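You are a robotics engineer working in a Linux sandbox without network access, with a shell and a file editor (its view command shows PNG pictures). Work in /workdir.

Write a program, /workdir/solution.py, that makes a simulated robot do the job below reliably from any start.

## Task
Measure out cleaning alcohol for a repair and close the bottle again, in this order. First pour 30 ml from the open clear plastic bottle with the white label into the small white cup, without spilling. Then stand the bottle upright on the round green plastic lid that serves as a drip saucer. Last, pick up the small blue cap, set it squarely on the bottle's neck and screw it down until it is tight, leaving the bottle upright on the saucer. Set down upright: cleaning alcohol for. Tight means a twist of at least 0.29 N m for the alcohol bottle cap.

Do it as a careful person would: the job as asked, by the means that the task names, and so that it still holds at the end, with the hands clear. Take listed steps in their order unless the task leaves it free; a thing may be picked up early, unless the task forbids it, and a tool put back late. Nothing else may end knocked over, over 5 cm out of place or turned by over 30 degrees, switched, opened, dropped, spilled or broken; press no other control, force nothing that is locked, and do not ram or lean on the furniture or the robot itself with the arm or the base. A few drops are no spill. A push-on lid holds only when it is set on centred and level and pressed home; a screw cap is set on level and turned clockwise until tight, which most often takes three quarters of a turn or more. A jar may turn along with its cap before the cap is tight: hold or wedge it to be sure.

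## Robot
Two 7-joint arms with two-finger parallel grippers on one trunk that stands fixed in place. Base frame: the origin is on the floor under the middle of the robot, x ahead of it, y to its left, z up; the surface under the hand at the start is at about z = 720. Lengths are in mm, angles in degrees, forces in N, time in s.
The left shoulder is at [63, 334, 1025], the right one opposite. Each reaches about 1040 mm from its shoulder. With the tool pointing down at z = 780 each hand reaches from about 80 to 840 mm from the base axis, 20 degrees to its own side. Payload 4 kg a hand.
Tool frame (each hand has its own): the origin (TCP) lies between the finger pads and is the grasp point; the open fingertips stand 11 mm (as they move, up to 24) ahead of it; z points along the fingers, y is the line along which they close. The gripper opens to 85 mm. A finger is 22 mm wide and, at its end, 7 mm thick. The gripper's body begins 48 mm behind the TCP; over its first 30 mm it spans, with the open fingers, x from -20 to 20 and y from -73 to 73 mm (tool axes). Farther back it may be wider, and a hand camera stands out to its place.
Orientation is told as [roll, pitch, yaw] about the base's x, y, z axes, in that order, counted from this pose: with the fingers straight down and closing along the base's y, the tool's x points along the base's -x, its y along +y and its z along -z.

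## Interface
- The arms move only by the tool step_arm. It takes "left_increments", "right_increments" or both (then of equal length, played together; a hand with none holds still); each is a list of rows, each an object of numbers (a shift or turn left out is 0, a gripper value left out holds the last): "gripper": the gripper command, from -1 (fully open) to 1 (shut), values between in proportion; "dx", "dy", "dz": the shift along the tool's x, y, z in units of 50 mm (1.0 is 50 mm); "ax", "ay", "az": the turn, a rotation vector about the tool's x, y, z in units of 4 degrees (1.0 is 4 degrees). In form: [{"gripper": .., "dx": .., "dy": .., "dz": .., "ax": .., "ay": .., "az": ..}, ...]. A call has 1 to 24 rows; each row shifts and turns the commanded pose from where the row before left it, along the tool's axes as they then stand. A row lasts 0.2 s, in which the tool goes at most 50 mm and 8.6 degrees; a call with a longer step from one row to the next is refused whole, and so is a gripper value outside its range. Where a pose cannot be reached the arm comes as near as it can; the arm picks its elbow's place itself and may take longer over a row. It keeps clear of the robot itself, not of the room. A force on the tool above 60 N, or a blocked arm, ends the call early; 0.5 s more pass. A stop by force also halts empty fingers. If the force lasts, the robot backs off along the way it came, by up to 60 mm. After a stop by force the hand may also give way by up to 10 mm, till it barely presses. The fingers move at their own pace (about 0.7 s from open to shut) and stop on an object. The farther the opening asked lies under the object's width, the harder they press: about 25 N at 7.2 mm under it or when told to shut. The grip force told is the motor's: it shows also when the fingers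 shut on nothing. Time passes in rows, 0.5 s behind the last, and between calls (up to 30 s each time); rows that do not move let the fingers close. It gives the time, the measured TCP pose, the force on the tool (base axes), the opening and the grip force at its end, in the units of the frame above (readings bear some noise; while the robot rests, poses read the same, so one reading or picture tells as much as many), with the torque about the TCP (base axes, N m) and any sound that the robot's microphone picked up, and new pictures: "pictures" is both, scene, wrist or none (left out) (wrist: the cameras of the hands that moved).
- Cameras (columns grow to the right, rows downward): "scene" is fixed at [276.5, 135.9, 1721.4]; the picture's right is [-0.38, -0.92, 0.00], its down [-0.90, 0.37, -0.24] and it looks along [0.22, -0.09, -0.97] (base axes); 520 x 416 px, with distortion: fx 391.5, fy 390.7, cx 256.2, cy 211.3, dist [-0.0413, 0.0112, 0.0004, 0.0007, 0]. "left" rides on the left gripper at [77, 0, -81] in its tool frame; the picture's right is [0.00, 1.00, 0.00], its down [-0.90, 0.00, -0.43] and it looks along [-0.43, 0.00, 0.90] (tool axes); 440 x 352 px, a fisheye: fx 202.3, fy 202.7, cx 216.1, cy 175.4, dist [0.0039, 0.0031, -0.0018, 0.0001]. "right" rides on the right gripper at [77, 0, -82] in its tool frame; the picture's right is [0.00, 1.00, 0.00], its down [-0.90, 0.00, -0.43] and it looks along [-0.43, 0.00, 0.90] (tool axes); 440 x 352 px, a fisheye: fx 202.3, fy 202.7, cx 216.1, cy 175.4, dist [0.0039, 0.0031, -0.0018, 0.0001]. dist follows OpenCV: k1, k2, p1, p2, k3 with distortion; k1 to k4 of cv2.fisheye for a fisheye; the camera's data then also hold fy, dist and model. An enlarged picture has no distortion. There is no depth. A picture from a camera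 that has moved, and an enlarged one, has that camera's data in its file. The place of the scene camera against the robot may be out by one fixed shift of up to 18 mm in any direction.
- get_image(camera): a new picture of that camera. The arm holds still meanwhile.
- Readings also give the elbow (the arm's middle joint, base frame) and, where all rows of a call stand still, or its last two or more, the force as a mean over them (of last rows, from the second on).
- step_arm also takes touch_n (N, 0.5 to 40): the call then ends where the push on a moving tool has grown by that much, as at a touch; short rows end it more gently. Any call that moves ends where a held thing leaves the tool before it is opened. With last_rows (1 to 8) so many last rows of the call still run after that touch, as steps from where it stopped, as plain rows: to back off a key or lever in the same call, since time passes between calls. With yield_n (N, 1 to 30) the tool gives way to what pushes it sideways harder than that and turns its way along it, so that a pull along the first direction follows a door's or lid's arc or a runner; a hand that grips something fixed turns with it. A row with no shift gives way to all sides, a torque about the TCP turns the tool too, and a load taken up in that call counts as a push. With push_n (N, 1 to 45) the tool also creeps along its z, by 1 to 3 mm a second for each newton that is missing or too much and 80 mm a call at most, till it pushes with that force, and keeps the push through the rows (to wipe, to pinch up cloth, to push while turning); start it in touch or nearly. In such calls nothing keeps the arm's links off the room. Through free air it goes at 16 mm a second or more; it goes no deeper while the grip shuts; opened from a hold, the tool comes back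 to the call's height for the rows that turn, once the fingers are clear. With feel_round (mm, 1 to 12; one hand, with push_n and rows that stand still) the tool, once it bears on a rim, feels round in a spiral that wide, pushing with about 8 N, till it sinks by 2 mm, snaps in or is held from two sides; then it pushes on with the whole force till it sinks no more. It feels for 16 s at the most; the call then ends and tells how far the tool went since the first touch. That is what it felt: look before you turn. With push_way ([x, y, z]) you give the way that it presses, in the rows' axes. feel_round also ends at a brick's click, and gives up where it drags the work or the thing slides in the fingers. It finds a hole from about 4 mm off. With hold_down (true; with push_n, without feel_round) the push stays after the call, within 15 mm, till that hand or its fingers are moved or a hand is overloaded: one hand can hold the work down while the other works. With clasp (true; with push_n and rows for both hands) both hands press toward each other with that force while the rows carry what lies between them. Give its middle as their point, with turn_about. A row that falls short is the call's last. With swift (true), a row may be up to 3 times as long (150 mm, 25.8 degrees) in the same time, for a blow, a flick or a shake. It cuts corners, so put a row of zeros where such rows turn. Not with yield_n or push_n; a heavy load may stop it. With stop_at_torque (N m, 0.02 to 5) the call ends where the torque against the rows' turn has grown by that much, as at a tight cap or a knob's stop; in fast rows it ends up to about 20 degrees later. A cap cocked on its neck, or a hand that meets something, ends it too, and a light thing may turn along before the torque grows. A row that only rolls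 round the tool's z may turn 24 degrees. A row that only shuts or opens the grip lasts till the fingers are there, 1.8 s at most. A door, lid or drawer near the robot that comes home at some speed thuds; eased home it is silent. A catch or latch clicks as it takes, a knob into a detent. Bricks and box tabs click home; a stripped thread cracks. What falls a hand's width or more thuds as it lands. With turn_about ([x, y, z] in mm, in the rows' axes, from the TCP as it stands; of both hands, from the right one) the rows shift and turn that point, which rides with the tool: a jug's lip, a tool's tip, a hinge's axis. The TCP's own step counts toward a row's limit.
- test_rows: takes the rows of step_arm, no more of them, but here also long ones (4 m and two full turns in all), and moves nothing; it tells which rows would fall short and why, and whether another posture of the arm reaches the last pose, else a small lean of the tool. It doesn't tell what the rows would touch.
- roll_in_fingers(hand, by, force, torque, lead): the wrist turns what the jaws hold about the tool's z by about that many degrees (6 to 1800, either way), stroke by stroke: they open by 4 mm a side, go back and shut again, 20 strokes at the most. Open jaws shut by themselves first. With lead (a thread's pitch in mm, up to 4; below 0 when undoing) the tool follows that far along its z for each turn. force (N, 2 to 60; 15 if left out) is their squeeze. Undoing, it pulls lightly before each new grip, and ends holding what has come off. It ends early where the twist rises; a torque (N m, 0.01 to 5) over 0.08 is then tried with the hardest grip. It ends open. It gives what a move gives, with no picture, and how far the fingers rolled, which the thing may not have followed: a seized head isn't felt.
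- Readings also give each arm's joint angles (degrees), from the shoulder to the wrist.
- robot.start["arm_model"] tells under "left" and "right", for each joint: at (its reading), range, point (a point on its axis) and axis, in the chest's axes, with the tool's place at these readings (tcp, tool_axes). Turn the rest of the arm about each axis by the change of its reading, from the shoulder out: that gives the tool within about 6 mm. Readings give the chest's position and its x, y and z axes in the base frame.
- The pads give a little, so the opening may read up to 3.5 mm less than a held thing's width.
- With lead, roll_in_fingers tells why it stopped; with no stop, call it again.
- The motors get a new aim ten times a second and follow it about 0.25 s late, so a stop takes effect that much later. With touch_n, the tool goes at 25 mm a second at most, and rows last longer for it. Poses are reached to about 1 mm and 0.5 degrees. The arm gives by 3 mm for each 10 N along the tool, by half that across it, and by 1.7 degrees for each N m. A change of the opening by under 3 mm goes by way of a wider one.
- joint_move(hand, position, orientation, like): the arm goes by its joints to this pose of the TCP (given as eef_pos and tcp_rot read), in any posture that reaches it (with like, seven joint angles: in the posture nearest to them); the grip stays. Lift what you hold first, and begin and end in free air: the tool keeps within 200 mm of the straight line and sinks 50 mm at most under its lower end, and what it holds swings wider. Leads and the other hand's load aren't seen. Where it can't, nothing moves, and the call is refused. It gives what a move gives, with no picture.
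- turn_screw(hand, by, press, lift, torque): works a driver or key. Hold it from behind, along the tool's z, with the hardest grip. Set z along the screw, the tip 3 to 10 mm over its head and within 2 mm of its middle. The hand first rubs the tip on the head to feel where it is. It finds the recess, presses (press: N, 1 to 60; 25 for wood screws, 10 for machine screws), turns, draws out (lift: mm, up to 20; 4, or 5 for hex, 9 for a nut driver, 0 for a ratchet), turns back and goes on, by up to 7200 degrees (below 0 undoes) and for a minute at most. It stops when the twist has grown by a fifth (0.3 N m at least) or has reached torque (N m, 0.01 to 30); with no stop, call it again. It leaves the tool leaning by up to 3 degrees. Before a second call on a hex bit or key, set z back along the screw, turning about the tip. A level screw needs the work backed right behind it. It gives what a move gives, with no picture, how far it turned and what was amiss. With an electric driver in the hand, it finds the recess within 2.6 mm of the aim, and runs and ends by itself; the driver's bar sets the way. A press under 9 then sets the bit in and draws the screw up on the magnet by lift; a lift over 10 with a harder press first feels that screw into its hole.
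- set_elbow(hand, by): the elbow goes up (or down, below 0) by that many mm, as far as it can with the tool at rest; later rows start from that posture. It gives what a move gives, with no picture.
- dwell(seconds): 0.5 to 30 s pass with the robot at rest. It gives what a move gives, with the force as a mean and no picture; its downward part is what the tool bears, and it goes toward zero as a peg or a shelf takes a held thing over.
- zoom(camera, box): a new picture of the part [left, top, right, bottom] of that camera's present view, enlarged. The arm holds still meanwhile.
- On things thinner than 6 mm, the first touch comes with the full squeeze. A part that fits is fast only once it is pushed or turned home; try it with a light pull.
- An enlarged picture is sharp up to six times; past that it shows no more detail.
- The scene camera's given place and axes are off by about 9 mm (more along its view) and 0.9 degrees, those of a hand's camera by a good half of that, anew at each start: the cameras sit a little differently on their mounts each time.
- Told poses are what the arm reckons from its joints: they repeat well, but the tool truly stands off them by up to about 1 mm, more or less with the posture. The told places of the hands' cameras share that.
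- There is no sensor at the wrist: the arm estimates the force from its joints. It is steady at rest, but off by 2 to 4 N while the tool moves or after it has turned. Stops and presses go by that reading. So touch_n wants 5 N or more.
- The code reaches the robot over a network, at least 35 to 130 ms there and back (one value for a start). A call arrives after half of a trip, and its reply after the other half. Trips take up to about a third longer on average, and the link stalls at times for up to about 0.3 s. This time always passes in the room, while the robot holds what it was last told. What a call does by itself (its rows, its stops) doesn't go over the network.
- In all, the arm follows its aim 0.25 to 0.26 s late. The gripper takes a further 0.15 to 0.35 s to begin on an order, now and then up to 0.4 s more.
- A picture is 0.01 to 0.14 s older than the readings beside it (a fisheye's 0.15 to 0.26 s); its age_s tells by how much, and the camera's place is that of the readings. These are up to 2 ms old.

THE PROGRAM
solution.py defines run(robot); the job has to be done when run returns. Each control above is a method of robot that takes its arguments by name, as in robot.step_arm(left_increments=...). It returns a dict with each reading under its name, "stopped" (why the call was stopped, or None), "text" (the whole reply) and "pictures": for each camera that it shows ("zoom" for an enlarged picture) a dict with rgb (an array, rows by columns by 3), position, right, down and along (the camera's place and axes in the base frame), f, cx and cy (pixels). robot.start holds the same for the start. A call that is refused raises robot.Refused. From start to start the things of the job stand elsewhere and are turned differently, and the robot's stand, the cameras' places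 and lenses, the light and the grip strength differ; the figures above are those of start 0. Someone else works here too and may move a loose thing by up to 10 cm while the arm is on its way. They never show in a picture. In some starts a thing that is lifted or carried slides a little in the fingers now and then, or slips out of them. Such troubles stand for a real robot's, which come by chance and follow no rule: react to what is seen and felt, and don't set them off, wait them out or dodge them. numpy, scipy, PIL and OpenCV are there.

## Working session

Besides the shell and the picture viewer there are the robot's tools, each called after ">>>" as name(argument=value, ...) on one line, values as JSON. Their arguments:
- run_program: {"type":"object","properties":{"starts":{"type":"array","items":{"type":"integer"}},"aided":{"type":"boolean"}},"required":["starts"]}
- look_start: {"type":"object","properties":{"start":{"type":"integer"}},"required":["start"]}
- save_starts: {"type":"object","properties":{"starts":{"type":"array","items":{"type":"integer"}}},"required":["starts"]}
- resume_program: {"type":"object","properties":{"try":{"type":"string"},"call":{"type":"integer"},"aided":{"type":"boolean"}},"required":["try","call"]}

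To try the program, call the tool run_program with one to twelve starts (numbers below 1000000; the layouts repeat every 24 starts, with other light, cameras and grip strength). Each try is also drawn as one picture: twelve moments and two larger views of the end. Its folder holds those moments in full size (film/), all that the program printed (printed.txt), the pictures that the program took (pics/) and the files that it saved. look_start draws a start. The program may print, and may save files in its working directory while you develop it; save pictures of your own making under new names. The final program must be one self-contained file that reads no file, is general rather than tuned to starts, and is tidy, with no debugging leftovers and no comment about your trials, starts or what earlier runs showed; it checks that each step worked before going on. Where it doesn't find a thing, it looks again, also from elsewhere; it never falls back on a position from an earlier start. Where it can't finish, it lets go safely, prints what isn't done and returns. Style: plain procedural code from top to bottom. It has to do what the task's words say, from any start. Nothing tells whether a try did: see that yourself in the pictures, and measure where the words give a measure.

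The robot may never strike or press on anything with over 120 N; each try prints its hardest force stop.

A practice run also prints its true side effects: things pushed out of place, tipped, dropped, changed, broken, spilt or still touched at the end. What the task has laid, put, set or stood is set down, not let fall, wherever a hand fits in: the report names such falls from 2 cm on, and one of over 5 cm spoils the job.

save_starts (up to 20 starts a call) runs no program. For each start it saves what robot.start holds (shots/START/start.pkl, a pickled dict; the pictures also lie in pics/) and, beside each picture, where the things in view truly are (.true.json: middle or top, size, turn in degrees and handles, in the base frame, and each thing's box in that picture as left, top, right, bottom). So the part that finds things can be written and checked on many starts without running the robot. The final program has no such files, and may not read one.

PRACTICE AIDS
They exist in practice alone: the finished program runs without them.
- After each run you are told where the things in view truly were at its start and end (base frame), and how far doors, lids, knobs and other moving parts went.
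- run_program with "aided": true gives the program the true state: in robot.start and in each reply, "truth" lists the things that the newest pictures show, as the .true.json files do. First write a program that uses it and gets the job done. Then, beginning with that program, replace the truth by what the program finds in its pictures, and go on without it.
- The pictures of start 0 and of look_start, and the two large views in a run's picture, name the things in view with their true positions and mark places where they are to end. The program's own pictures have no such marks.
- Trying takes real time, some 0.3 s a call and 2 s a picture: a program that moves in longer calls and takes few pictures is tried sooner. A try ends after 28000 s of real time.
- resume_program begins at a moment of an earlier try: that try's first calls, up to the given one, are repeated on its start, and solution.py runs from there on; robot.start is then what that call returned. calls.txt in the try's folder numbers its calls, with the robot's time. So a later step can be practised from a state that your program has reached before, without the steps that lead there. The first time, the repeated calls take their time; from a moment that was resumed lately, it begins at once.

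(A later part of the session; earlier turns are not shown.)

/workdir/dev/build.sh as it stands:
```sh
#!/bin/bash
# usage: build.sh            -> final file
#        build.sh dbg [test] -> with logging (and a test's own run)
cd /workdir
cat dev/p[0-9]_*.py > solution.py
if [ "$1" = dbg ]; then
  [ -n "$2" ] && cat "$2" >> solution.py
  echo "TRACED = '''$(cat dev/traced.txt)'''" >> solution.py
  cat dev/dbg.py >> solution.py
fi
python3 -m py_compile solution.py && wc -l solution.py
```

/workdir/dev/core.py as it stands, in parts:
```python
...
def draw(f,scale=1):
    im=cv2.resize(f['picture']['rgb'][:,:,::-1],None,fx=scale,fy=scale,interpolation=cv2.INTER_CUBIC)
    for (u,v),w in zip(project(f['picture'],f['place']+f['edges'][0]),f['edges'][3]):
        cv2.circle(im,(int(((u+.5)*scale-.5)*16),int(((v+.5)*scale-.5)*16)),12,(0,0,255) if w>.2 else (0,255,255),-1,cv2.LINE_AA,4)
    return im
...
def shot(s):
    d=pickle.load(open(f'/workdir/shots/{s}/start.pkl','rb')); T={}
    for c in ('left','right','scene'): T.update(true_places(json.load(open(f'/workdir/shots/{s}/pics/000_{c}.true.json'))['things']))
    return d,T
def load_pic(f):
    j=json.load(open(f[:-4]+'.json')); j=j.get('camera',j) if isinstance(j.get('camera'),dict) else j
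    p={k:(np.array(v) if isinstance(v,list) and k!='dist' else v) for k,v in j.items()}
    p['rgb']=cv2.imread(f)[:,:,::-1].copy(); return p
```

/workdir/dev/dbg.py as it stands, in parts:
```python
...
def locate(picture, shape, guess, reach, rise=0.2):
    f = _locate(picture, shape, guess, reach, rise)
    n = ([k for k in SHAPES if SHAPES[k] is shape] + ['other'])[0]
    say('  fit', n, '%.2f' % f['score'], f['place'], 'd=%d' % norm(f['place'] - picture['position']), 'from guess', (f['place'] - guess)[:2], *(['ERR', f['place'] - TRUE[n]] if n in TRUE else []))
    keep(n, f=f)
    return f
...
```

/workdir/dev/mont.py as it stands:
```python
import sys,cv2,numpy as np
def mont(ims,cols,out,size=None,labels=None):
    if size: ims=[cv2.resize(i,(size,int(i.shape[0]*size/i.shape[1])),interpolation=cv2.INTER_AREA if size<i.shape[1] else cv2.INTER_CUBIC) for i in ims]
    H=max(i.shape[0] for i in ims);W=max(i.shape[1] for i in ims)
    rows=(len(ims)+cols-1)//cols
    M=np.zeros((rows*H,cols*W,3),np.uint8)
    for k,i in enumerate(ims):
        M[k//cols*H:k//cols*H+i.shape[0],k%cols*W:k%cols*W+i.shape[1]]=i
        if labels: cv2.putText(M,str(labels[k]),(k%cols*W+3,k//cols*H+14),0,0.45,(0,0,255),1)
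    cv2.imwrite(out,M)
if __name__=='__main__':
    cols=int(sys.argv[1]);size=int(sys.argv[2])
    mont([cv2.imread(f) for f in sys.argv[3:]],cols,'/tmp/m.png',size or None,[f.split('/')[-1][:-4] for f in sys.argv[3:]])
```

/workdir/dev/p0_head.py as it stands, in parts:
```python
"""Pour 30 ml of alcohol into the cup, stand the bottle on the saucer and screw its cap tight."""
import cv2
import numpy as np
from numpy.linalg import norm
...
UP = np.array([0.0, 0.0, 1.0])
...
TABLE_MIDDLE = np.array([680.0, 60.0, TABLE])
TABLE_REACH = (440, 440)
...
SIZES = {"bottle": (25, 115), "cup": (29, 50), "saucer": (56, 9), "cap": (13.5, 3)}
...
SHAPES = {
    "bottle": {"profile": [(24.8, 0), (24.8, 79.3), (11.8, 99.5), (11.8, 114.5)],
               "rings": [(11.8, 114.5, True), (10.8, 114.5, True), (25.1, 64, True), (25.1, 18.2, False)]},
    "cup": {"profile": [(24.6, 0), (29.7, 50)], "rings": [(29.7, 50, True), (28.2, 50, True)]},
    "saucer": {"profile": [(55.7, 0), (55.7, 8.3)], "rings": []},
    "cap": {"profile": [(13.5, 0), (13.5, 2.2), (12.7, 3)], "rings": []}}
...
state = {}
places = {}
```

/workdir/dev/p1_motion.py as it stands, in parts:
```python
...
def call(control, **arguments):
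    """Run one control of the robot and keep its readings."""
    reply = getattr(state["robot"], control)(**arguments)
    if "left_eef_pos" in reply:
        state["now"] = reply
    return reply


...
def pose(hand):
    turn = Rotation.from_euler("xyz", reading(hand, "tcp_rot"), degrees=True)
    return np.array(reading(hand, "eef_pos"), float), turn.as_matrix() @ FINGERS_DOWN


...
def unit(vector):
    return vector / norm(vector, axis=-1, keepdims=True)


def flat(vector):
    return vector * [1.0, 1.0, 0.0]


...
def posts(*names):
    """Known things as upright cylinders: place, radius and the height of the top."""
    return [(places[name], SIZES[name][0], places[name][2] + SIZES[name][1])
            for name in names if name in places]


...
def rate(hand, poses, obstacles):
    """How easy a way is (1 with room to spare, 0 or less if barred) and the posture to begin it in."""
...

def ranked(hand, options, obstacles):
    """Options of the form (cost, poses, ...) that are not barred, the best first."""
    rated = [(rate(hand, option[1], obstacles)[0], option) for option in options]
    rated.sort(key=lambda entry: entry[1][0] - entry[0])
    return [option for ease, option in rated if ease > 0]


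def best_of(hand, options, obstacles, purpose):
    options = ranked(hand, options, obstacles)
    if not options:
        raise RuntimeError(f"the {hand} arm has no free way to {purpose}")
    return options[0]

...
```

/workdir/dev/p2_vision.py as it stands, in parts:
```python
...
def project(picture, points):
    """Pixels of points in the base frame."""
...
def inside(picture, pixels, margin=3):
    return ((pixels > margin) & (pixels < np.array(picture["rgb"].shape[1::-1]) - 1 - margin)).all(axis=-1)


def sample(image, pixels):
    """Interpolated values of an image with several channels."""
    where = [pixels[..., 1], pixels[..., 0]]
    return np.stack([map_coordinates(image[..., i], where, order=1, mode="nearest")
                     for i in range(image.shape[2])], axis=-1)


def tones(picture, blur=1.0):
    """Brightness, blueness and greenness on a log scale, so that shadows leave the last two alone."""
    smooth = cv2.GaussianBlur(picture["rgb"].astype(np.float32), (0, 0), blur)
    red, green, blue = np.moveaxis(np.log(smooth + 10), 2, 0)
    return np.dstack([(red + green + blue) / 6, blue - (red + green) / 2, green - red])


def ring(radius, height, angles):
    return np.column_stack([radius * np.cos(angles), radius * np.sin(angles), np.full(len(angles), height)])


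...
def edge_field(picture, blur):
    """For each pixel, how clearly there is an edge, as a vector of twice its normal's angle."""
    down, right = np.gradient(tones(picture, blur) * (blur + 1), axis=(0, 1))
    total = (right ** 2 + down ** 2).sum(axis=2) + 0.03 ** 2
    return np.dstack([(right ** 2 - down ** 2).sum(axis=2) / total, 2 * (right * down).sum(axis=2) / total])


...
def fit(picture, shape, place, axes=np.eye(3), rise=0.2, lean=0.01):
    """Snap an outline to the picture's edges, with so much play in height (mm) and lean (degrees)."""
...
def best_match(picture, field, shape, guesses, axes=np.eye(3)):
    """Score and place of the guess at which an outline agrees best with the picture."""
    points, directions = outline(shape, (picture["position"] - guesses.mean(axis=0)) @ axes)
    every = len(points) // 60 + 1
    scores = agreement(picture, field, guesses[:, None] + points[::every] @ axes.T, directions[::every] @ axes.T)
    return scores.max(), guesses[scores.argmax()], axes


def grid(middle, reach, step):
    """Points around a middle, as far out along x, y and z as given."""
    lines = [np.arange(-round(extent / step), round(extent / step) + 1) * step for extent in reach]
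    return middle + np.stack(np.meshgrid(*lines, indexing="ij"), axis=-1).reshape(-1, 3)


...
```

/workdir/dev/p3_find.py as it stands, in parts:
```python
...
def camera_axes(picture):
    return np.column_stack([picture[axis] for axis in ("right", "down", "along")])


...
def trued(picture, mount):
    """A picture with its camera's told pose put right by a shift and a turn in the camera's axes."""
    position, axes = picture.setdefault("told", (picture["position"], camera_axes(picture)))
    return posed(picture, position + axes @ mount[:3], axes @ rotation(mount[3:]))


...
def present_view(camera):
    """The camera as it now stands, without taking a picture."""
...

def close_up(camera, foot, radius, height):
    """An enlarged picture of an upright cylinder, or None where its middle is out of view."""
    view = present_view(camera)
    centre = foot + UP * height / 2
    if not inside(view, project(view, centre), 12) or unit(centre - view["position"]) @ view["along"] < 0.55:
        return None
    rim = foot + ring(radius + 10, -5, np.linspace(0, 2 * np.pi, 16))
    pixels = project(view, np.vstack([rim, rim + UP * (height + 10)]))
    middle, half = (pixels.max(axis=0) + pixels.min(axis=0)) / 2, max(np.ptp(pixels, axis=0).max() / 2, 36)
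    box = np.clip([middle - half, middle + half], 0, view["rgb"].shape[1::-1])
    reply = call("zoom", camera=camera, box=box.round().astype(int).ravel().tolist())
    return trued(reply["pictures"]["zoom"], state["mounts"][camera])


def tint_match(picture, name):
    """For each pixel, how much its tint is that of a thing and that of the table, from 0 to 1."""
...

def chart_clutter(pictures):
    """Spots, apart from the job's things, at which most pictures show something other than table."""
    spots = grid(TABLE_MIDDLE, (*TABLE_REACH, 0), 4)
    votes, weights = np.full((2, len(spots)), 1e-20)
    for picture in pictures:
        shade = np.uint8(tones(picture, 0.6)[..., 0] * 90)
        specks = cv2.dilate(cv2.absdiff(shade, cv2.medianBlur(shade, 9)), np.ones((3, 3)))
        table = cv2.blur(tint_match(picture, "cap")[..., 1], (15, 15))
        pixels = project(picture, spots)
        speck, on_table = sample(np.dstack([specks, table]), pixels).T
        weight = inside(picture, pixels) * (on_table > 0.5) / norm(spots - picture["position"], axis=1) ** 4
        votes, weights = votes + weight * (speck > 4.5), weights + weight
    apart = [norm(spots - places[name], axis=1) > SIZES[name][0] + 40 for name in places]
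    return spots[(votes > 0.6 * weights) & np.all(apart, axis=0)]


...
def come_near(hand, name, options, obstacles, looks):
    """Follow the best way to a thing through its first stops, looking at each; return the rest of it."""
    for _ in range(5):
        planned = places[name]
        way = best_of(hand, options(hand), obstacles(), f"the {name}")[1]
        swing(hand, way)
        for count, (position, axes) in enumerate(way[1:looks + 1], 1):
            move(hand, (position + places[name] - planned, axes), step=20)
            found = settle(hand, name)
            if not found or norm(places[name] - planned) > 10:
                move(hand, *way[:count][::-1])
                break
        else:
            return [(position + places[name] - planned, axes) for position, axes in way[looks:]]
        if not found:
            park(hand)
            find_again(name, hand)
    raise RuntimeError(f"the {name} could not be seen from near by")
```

View /tmp/m.png

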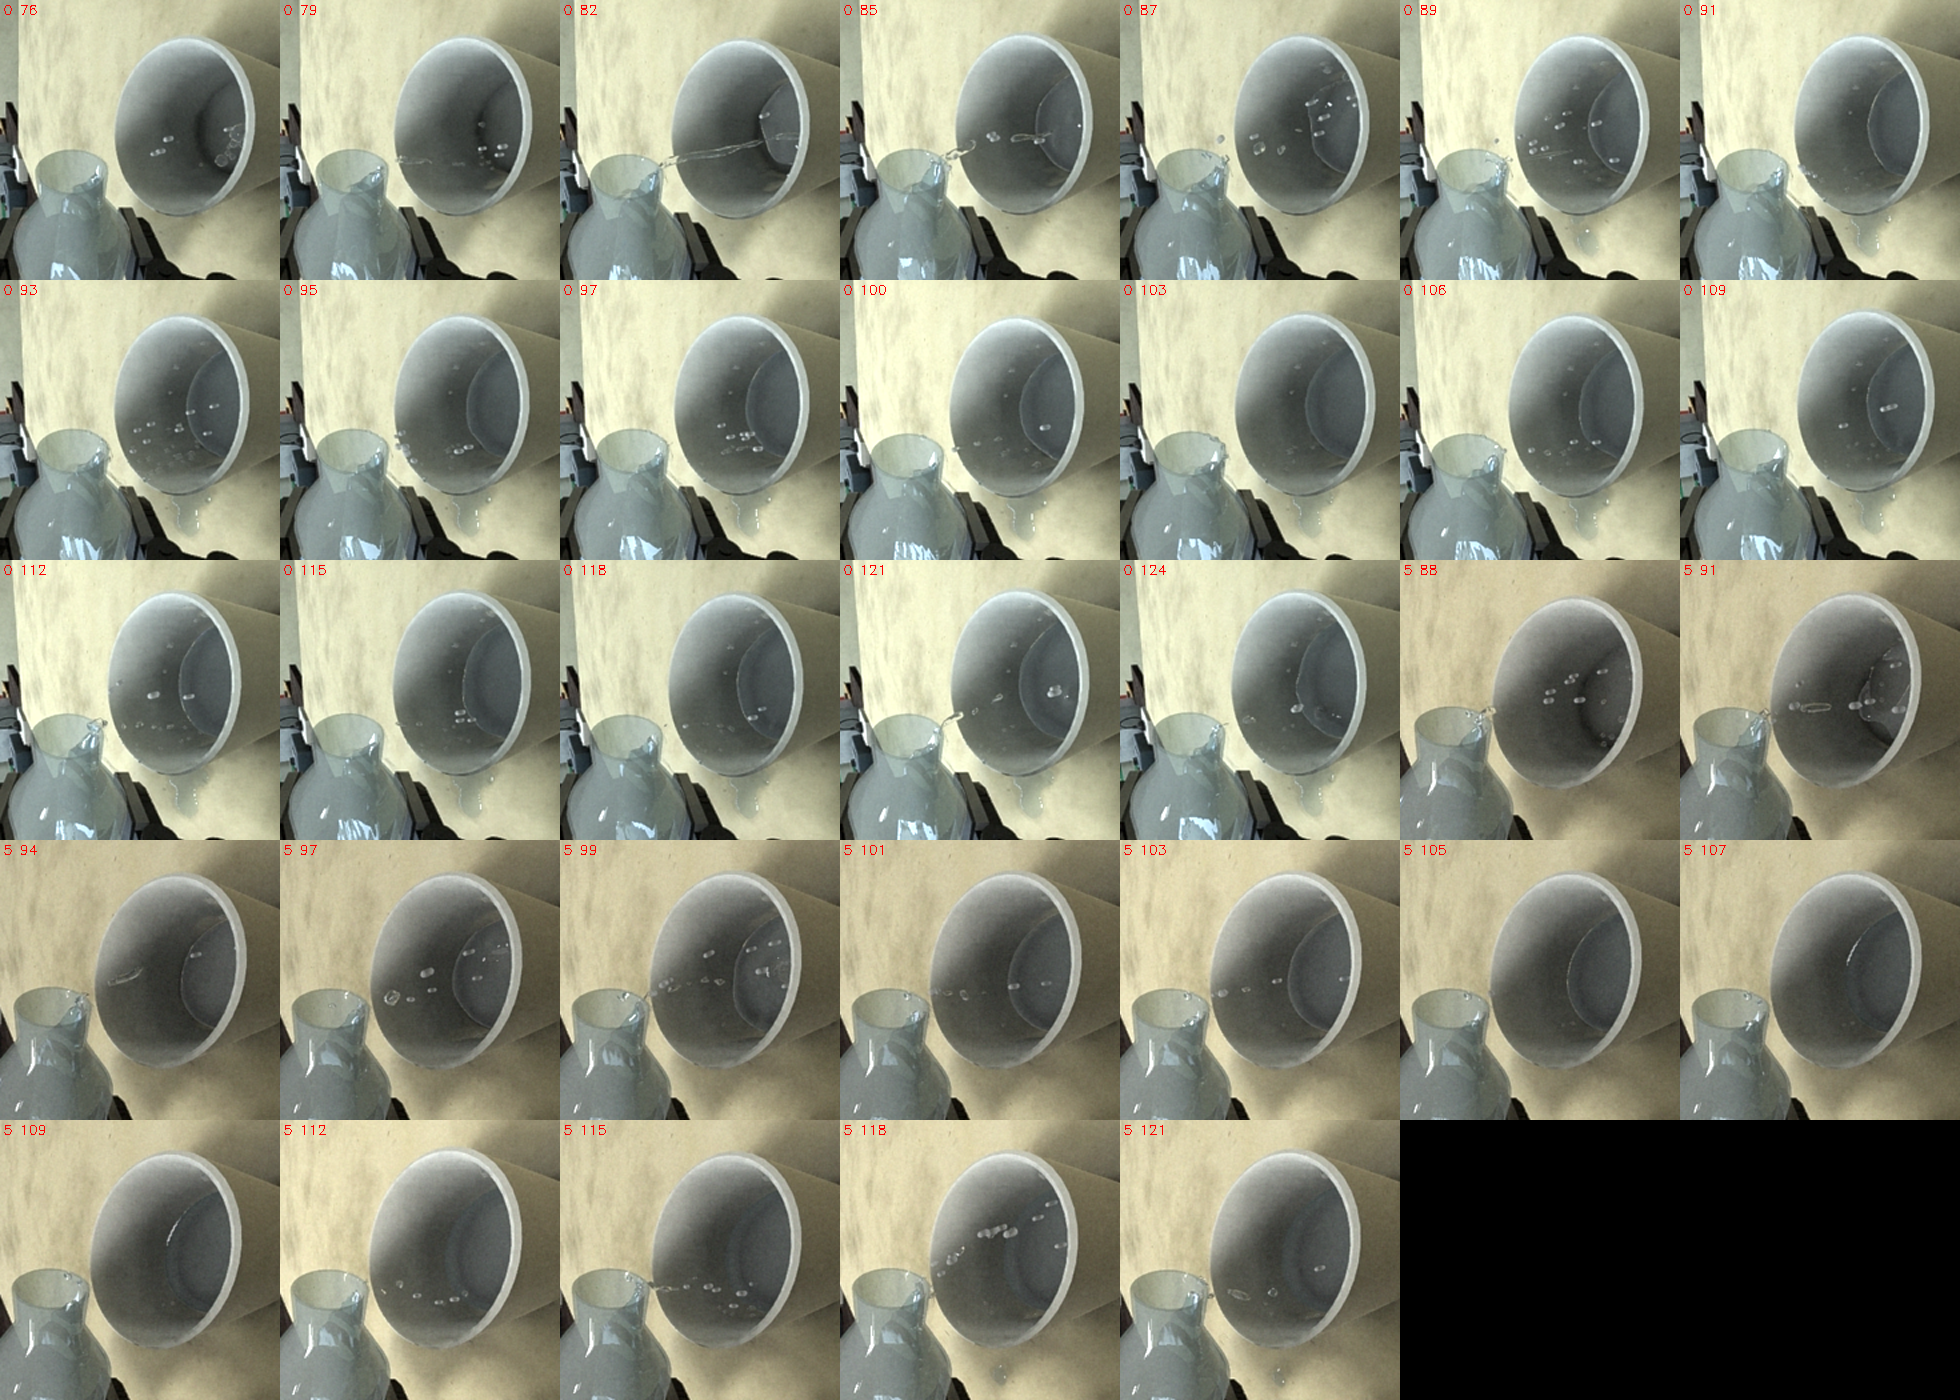

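```bash
cd /workdir && grep -n "zoom" runs/016_start5/calls.txt | sed -n '22,30p' | cut -c1-200; cat > /tmp/c.py <<'E'
exec(open('/workdir/dev/core.py').read())
L=pickle.load(open(f'runs/016_start5/log.pkl','rb'))
for x in L:
    if x['n'] in (73,74,77,82,163):
        p=x['f']['picture']; state['now']=x['now']
        print(x['n'],p['rgb'].shape,p['f'],p['cx'],p['cy'],p['along']@pose('left')[1])
E
python3 /tmp/c.py; grep -E "^ *(73|74|77|82|163)\b" runs/016_start5/calls.txt | cut -c1-200
```

```text
30:30 42.1 s zoom
31:31 42.3 s zoom
34:34 47.4 s zoom
35:35 47.6 s zoom
36:36 47.8 s zoom
37:37 48.0 s zoom
42:42 66.9 s zoom
44:44 68.2 s zoom
47:47 70.1 s zoom
73 (440, 440, 3) 487.5 -123.1 66.3 [-0.43  0.    0.9 ]
74 (440, 440, 3) 221.0 200.3 176.2 [-0.43  0.    0.9 ]
77 (440, 440, 3) 134.0 287.2 152.5 [-0.43  0.    0.9 ]
82 (440, 440, 3) 177.9 58.3 381.4 [-0.43  0.    0.9 ]
163 (440, 440, 3) 178.5 57.0 382.7 [-0.43  0.    0.9 ]
73 92.6 s zoom
74 92.8 s zoom
77 96.8 s zoom
82 100.3 s zoom
163 140.9 s zoom
```

```bash
cd /workdir && cat > dev/t4.py <<'E'
def run(robot):
    state.update(robot=robot, now=robot.start)
    p=robot.start['pictures']['left']
    def und(u,v):
        x,y=(u-p['cx'])/p['f'],(v-p['cy'])/p['fy']; r=np.hypot(x,y); th=r
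        for _ in range(9): th=r/(1+sum(k*th**(2*i+2) for i,k in enumerate(p['dist'])))
        return np.array([x,y])*np.tan(th)/r
    for b in ([250,40,380,170],[120,70,320,270],[60,40,190,170],[180,60,260,290],[250,150,350,200]):
        z=robot.zoom(camera='left',box=b)['pictures']['zoom']; h,w=z['rgb'].shape[:2]
        print(b,(w,h),['%.2f'%v for v in (-z['cx']/z['f'],-z['cy']/z['f'],(w-z['cx'])/z['f'],(h-z['cy'])/z['f'])],['%.2f %.2f'%tuple(und(b[i],b[j])) for i,j in ((0,1),(2,1),(0,3),(2,3))])


E
dev/build.sh dbg dev/t4.py
```

```text
886 solution.py
```

>>> run_program(starts=[0], aided=true)

```text
start 0: the program ran to its end; ended at 0 s after 5 calls; force stops 0; side effects: none; picture: runs/017_start0/film.png
truly, at the start (base frame, mm): cleaning alcohol bottle middle [400.0, 193.0, 777.0], turned 6.0 degrees; parts washing cup middle [651.0, 241.0, 745.0], turned -153.0 degrees; green plastic lid middle [748.0, 26.0, 724.0], turned 176.0 degrees; alcohol bottle cap middle [550.0, -105.0, 721.0], turned 90.0 degrees; blackened fuse middle [550.0, -255.0, 723.0], turned 100.0 degrees; glass fuse middle [500.0, -255.0, 723.0], turned 100.0 degrees; dusting brush middle [548.0, -415.0, 724.0], turned 10.0 degrees
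truly, at the end (base frame, mm): cleaning alcohol bottle middle [400.0, 193.0, 777.0], turned 6.0 degrees; parts washing cup middle [651.0, 241.0, 745.0], turned -153.0 degrees; green plastic lid middle [748.0, 26.0, 724.0], turned 176.0 degrees; alcohol bottle cap middle [550.0, -105.0, 721.0], turned 90.0 degrees; blackened fuse middle [550.0, -255.0, 723.0], turned 100.0 degrees; glass fuse middle [500.0, -255.0, 723.0], turned 100.0 degrees; dusting brush middle [548.0, -415.0, 724.0], turned 10.0 degrees
[250, 40, 380, 170] (440, 440) ['0.17', '-1.14', '1.33', '0.02'] ['0.20 -0.80', '1.33 -1.09', '0.17 -0.03', '1.05 -0.03']
[120, 70, 320, 270] (440, 440) ['-0.57', '-0.64', '0.63', '0.56'] ['-0.57 -0.63', '0.63 -0.64', '-0.56 0.55', '0.61 0.56']
[60, 40, 190, 170] (440, 440) ['-1.22', '-1.08', '-0.13', '0.00'] ['-1.22 -1.05', '-0.15 -0.79', '-0.97 -0.03', '-0.13 -0.03']
[180, 60, 260, 290] (440, 440) ['-0.62', '-0.65', '0.67', '0.65'] ['-0.20 -0.65', '0.25 -0.65', '-0.20 0.64', '0.25 0.64']
[250, 150, 350, 200] (440, 440) ['0.17', '-0.31', '0.78', '0.30'] ['0.17 -0.13', '0.78 -0.15', '0.17 0.12', '0.78 0.14']
```

```bash
cd /workdir && cat > /tmp/c.py <<'E'
exec(open('/workdir/dev/core.py').read())
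ims=[]
L=pickle.load(open(f'runs/016_start5/log.pkl','rb'))
for x in L:
    if x['n'] in (67,69,71,73,166):
        p=x['f']['picture']; g=x['truth']['cup']+[-.5,0,0]
        o=[]
        for k in range(30):
            f=fit(p,SHAPES['cup'],g+np.random.randn(3)*[1.5,1.5,1],rise=3); o.append((f['score'],f['place']-g,f))
        o.sort(key=lambda e:-e[0])
        t=time.time(); f=locate(p,SHAPES['cup'],g,9,1.5); t=time.time()-t
        print(x['n'],'logged %.2f'%x['f']['score'],x['f']['place']-g,'now %.2f'%f['score'],f['place']-g,'%.2fs'%t,*[('%.2f'%a,b) for a,b,_ in o[0:12:4]])
        if x['n'] in (73,166): ims+=[draw(x['f'],2)[100:640,50:750],draw(o[0][2],2)[100:640,50:750]]
mont(ims,2,'/tmp/m.png')
E
python3 /tmp/c.py
```

```text
67 logged 0.66 [-0.42  0.82  0.86] now 0.67 [-0.46  0.88  0.9 ] 0.11s ('0.67', array([-0.42,  0.82,  0.85])) ('0.66', array([-0.39,  0.75,  0.79])) ('0.65', array([-0.97,  1.47,  1.35]))
69 logged 0.60 [-1.87  2.76  3.16] now 0.62 [-0.99  1.77  1.03] 0.11s ('0.64', array([-0.27,  0.86,  0.31])) ('0.62', array([-0.96,  1.72,  0.99])) ('0.60', array([-1.85,  2.76,  3.14]))
71 logged 0.55 [ 0.02 -0.28  0.73] now 0.65 [-0.26  0.82  0.28] 0.11s ('0.65', array([-0.27,  0.83,  0.29])) ('0.62', array([-0.98,  1.74,  1.  ])) ('0.55', array([-0.02, -1.14, -0.01]))
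73 logged 0.55 [ 0.02 -0.13  0.82] now 0.64 [-0.32  0.92  0.38] 0.11s ('0.64', array([-0.29,  0.86,  0.32])) ('0.62', array([-0.93,  1.68,  0.94])) ('0.55', array([-0.25, -0.97,  0.16]))
166 logged 0.60 [-1.71  2.02  0.64] now 0.60 [-1.69  1.97  0.59] 0.10s ('0.60', array([-1.65,  1.91,  0.52])) ('0.48', array([ 0.24, -0.23, -0.24])) ('0.47', array([-3.45,  2.37,  1.61]))
```

View /tmp/m.png

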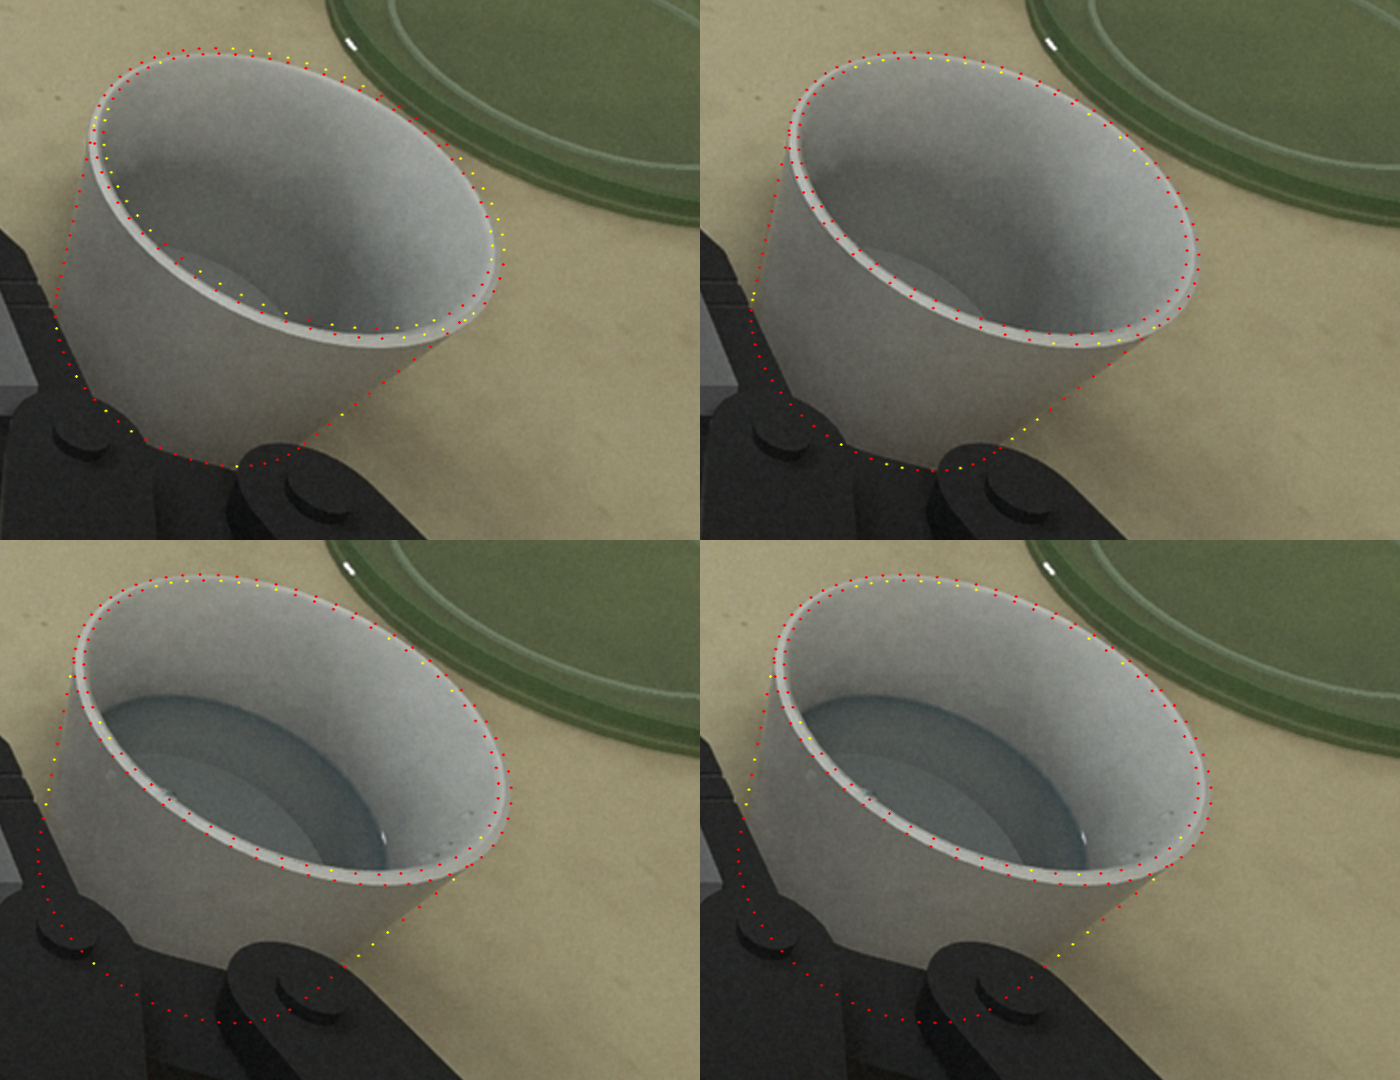

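```bash
cd /workdir && python3 - <<'E'
def sub(f,a,b):
    s=open(f).read(); assert s.count(a)==1,(f,a,s.count(a)); open(f,'w').write(s.replace(a,b))
def func(f,name,new):
    s=open(f).read(); a=s.index('def %s('%name); b=s.find('\n\n\n',a)
    open(f,'w').write(s[:a]+new.strip('\n')+s[b:])
open('dev/ed.py','w').write('''def sub(f,a,b):
    f='/workdir/dev/'+f; s=open(f).read(); assert s.count(a)==1,(f,a,s.count(a)); open(f,'w').write(s.replace(a,b))
def func(f,name,new):
    f='/workdir/dev/'+f; s=open(f).read(); a=s.index('def %s('%name); b=s.find('\\n\\n\\n',a)
    open(f,'w').write(s[:a]+new.strip('\\n')+(s[b:] if b>0 else '\\n') if new.strip() else s[:a]+s[b+3:])
''')
func('dev/p1_motion.py','ranked','''
def ranked(hand, options, obstacles):
    """Yield the options of the form (cost, poses, ...) that are not barred, the best first."""
    waiting = []
    for count, option in enumerate(sorted(options, key=lambda option: option[0])):
        while waiting and waiting[0][0] <= option[0] - 1:
            yield heappop(waiting)[2]
        ease = rate(hand, option[1], obstacles)[0]
        if ease > 0:
            heappush(waiting, (option[0] - ease, count, option))
    yield from (entry[2] for entry in sorted(waiting))
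''')
func('dev/p1_motion.py','best_of','''
def best_of(hand, options, obstacles):
    return next(ranked(hand, options, obstacles), None)
''')
sub('dev/p3_find.py','''        way = best_of(hand, options(hand), obstacles(), f"the {name}")[1]
''','''        best = best_of(hand, options(hand), obstacles())
        if not best:
            raise RuntimeError(f"the {hand} arm has no free way to the {name}")
        way = best[1]
''')
func('dev/p2_vision.py','locate','''
def locate(picture, shape, guess, reach, rise, lean=0.01):
    """Find an upright thing within reach of a guess, and about within rise of its height."""
    guess = best_match(picture, edge_field(picture, 2.5), shape, grid(guess, (reach, reach, 0), 1.5))[1]
    farther = np.linspace(-2 * rise, 2 * rise, 9)[:, None, None] * unit(guess - picture["position"])
    guesses = (grid(guess, (3, 3, 0), 0.6) + farther).reshape(-1, 3)
    guess = best_match(picture, edge_field(picture, 1.2), shape, guesses)[1]
    fits = [fit(picture, shape, guess + UP * higher, rise=2 * rise, lean=lean) for higher in (-1.4, 0, 1.4)]
    return max(fits, key=lambda found: found["score"])
''')
func('dev/p3_find.py','close_up','''
def close_up(camera, foot, radius, height, margin=10, axes=np.eye(3)):
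    """An enlarged picture of a cylinder, or None where its middle is out of view."""
    view = present_view(camera)
    centre = foot + axes[:, 2] * height / 2
    if not inside(view, project(view, centre), 12) or unit(centre - view["position"]) @ view["along"] < 0.55:
        return None
    rims = np.vstack([ring(radius + margin, level, np.linspace(0, 2 * np.pi, 16))
                      for level in (-margin / 2, height + margin / 2)])
    rays = (foot + rims @ axes.T - view["position"]) @ camera_axes(view)
    slopes = rays / rays[:, 2:]
    middle = (slopes.max(axis=0) + slopes.min(axis=0)) / 2
    half = np.maximum(np.ptp(slopes, axis=0) / 2, 36 / view["f"] * (middle @ middle))
    corners = middle + half * [(-1, -1, 0), (-1, 1, 0), (1, -1, 0), (1, 1, 0)]
    pixels = project(view, view["position"] + 100 * corners @ camera_axes(view).T)
    box = np.clip(np.sort(pixels, axis=0)[1:3], 0, view["rgb"].shape[1::-1])
    reply = call("zoom", camera=camera, box=box.round().astype(int).ravel().tolist())
    return trued(reply["pictures"]["zoom"], state["mounts"][camera])
''')
func('dev/p3_find.py','chart_clutter','''
def chart_room(pictures):
    """Chart how far each spot of the table is from its edge and from things that are not of the job."""
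    spots = grid(TABLE_MIDDLE, (*TABLE_REACH, 0), 4)
    votes, weights = np.full((2, len(spots)), 1e-20)
    for picture in pictures:
        shade = np.uint8(tones(picture, 0.6)[..., 0] * 90)
        specks = cv2.dilate(cv2.absdiff(shade, cv2.medianBlur(shade, 9)), np.ones((3, 3)))
        table = cv2.blur(tint_match(picture, "cap")[..., 1], (15, 15))
        pixels = project(picture, spots)
        speck, on_table = sample(np.dstack([specks, table]), pixels).T
        weight = inside(picture, pixels) * (on_table > 0.5) / norm(spots - picture["position"], axis=1) ** 4
        votes, weights = votes + weight * (speck > 4.5), weights + weight
    near = [norm(spots - places[name], axis=1) < SIZES[name][0] + 40 for name in places]
    free = np.uint8((votes < 0.6 * weights) | np.any(near, axis=0)).reshape(len(np.unique(spots[:, 0])), -1)
    state["room"] = 4 * cv2.distanceTransform(free, cv2.DIST_L2, 5).T[..., None]


def room_at(spots, *names):
    """The free radius around spots of the table, with the named things in the way too."""
    room = sample(state["room"], ((spots - TABLE_MIDDLE)[..., :2] + TABLE_REACH) / 4)[..., 0]
    for place, radius, _ in posts(*names):
        room = np.minimum(room, norm(flat(spots - place), axis=-1) - radius)
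    return room
''')
sub('dev/p0_head.py','import cv2\n','from functools import partial\nfrom heapq import heappop, heappush\n\nimport cv2\n')
E
cat > /tmp/c.py <<'E'
exec(open('/workdir/dev/core.py').read())
import re
ims=[]
for d in sorted(glob.glob('runs/014*')):
    s=int(d.split('start')[1]); places.clear(); places.update(shot(s)[1])
    M={m[0]:np.r_[np.array(m[1].split(),float),np.array(m[2].split(),float)/10] for m in re.findall(r'MOUNT (\w+) \[(.*?)\] \[(.*?)\]',open(d+'/log.txt').read())}
    P=[trued(load_pic(f),M[h]) for h in M for f in sorted(glob.glob(d+f'/pics/*_{h}.png')) if '000_' not in f]
    chart_room(P); r=state['room'][...,0]
    im=cv2.applyColorMap(np.uint8(np.clip(r*2.5,0,255)),cv2.COLORMAP_VIRIDIS); im[r==0]=(0,0,255)
    im=cv2.resize(im,None,fx=2,fy=2,interpolation=0)
    for n,p in places.items(): cv2.circle(im,tuple((((p-TABLE_MIDDLE)[:2]+TABLE_REACH)/2).astype(int).tolist()),int(SIZES[n][0]/2),(0,0,0),1)
    ims.append(im); print(s,len(P))
mont(ims,3,'/tmp/m.png')
E
python3 /tmp/c.py
```

```text
Traceback (most recent call last):
  File "/tmp/c.py", line 6, in <module>
    M={m[0]:np.r_[np.array(m[1].split(),float),np.array(m[2].split(),float)/10] for m in re.findall(r'MOUNT (\w+) \[(.*?)\] \[(.*?)\]',open(d+'/log.txt').read())}
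                                                                                                                                       ~~~~^^^^^^^^^^^^^^
FileNotFoundError: [Errno 2] No such file or directory: 'runs/014_start0/log.txt'
```

View /tmp/m.png

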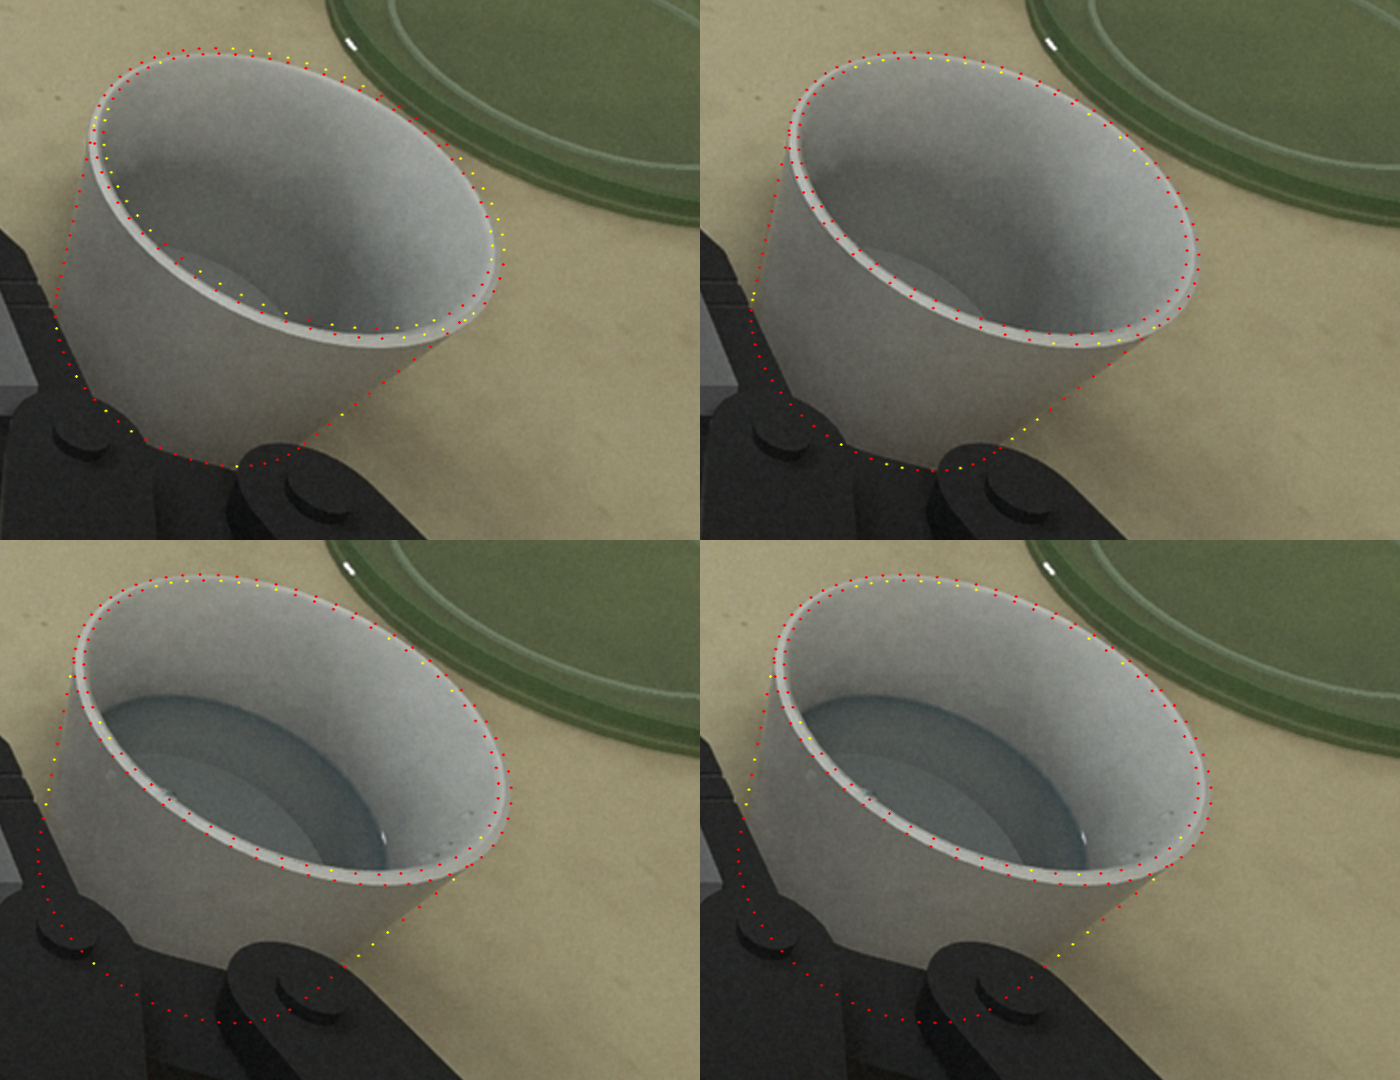

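```bash
cd /workdir && sed -i "s#/log.txt#/printed.txt#" /tmp/c.py && python3 /tmp/c.py
```

```text
0 8
13 8
20 8
3 8
5 8
6 8
```

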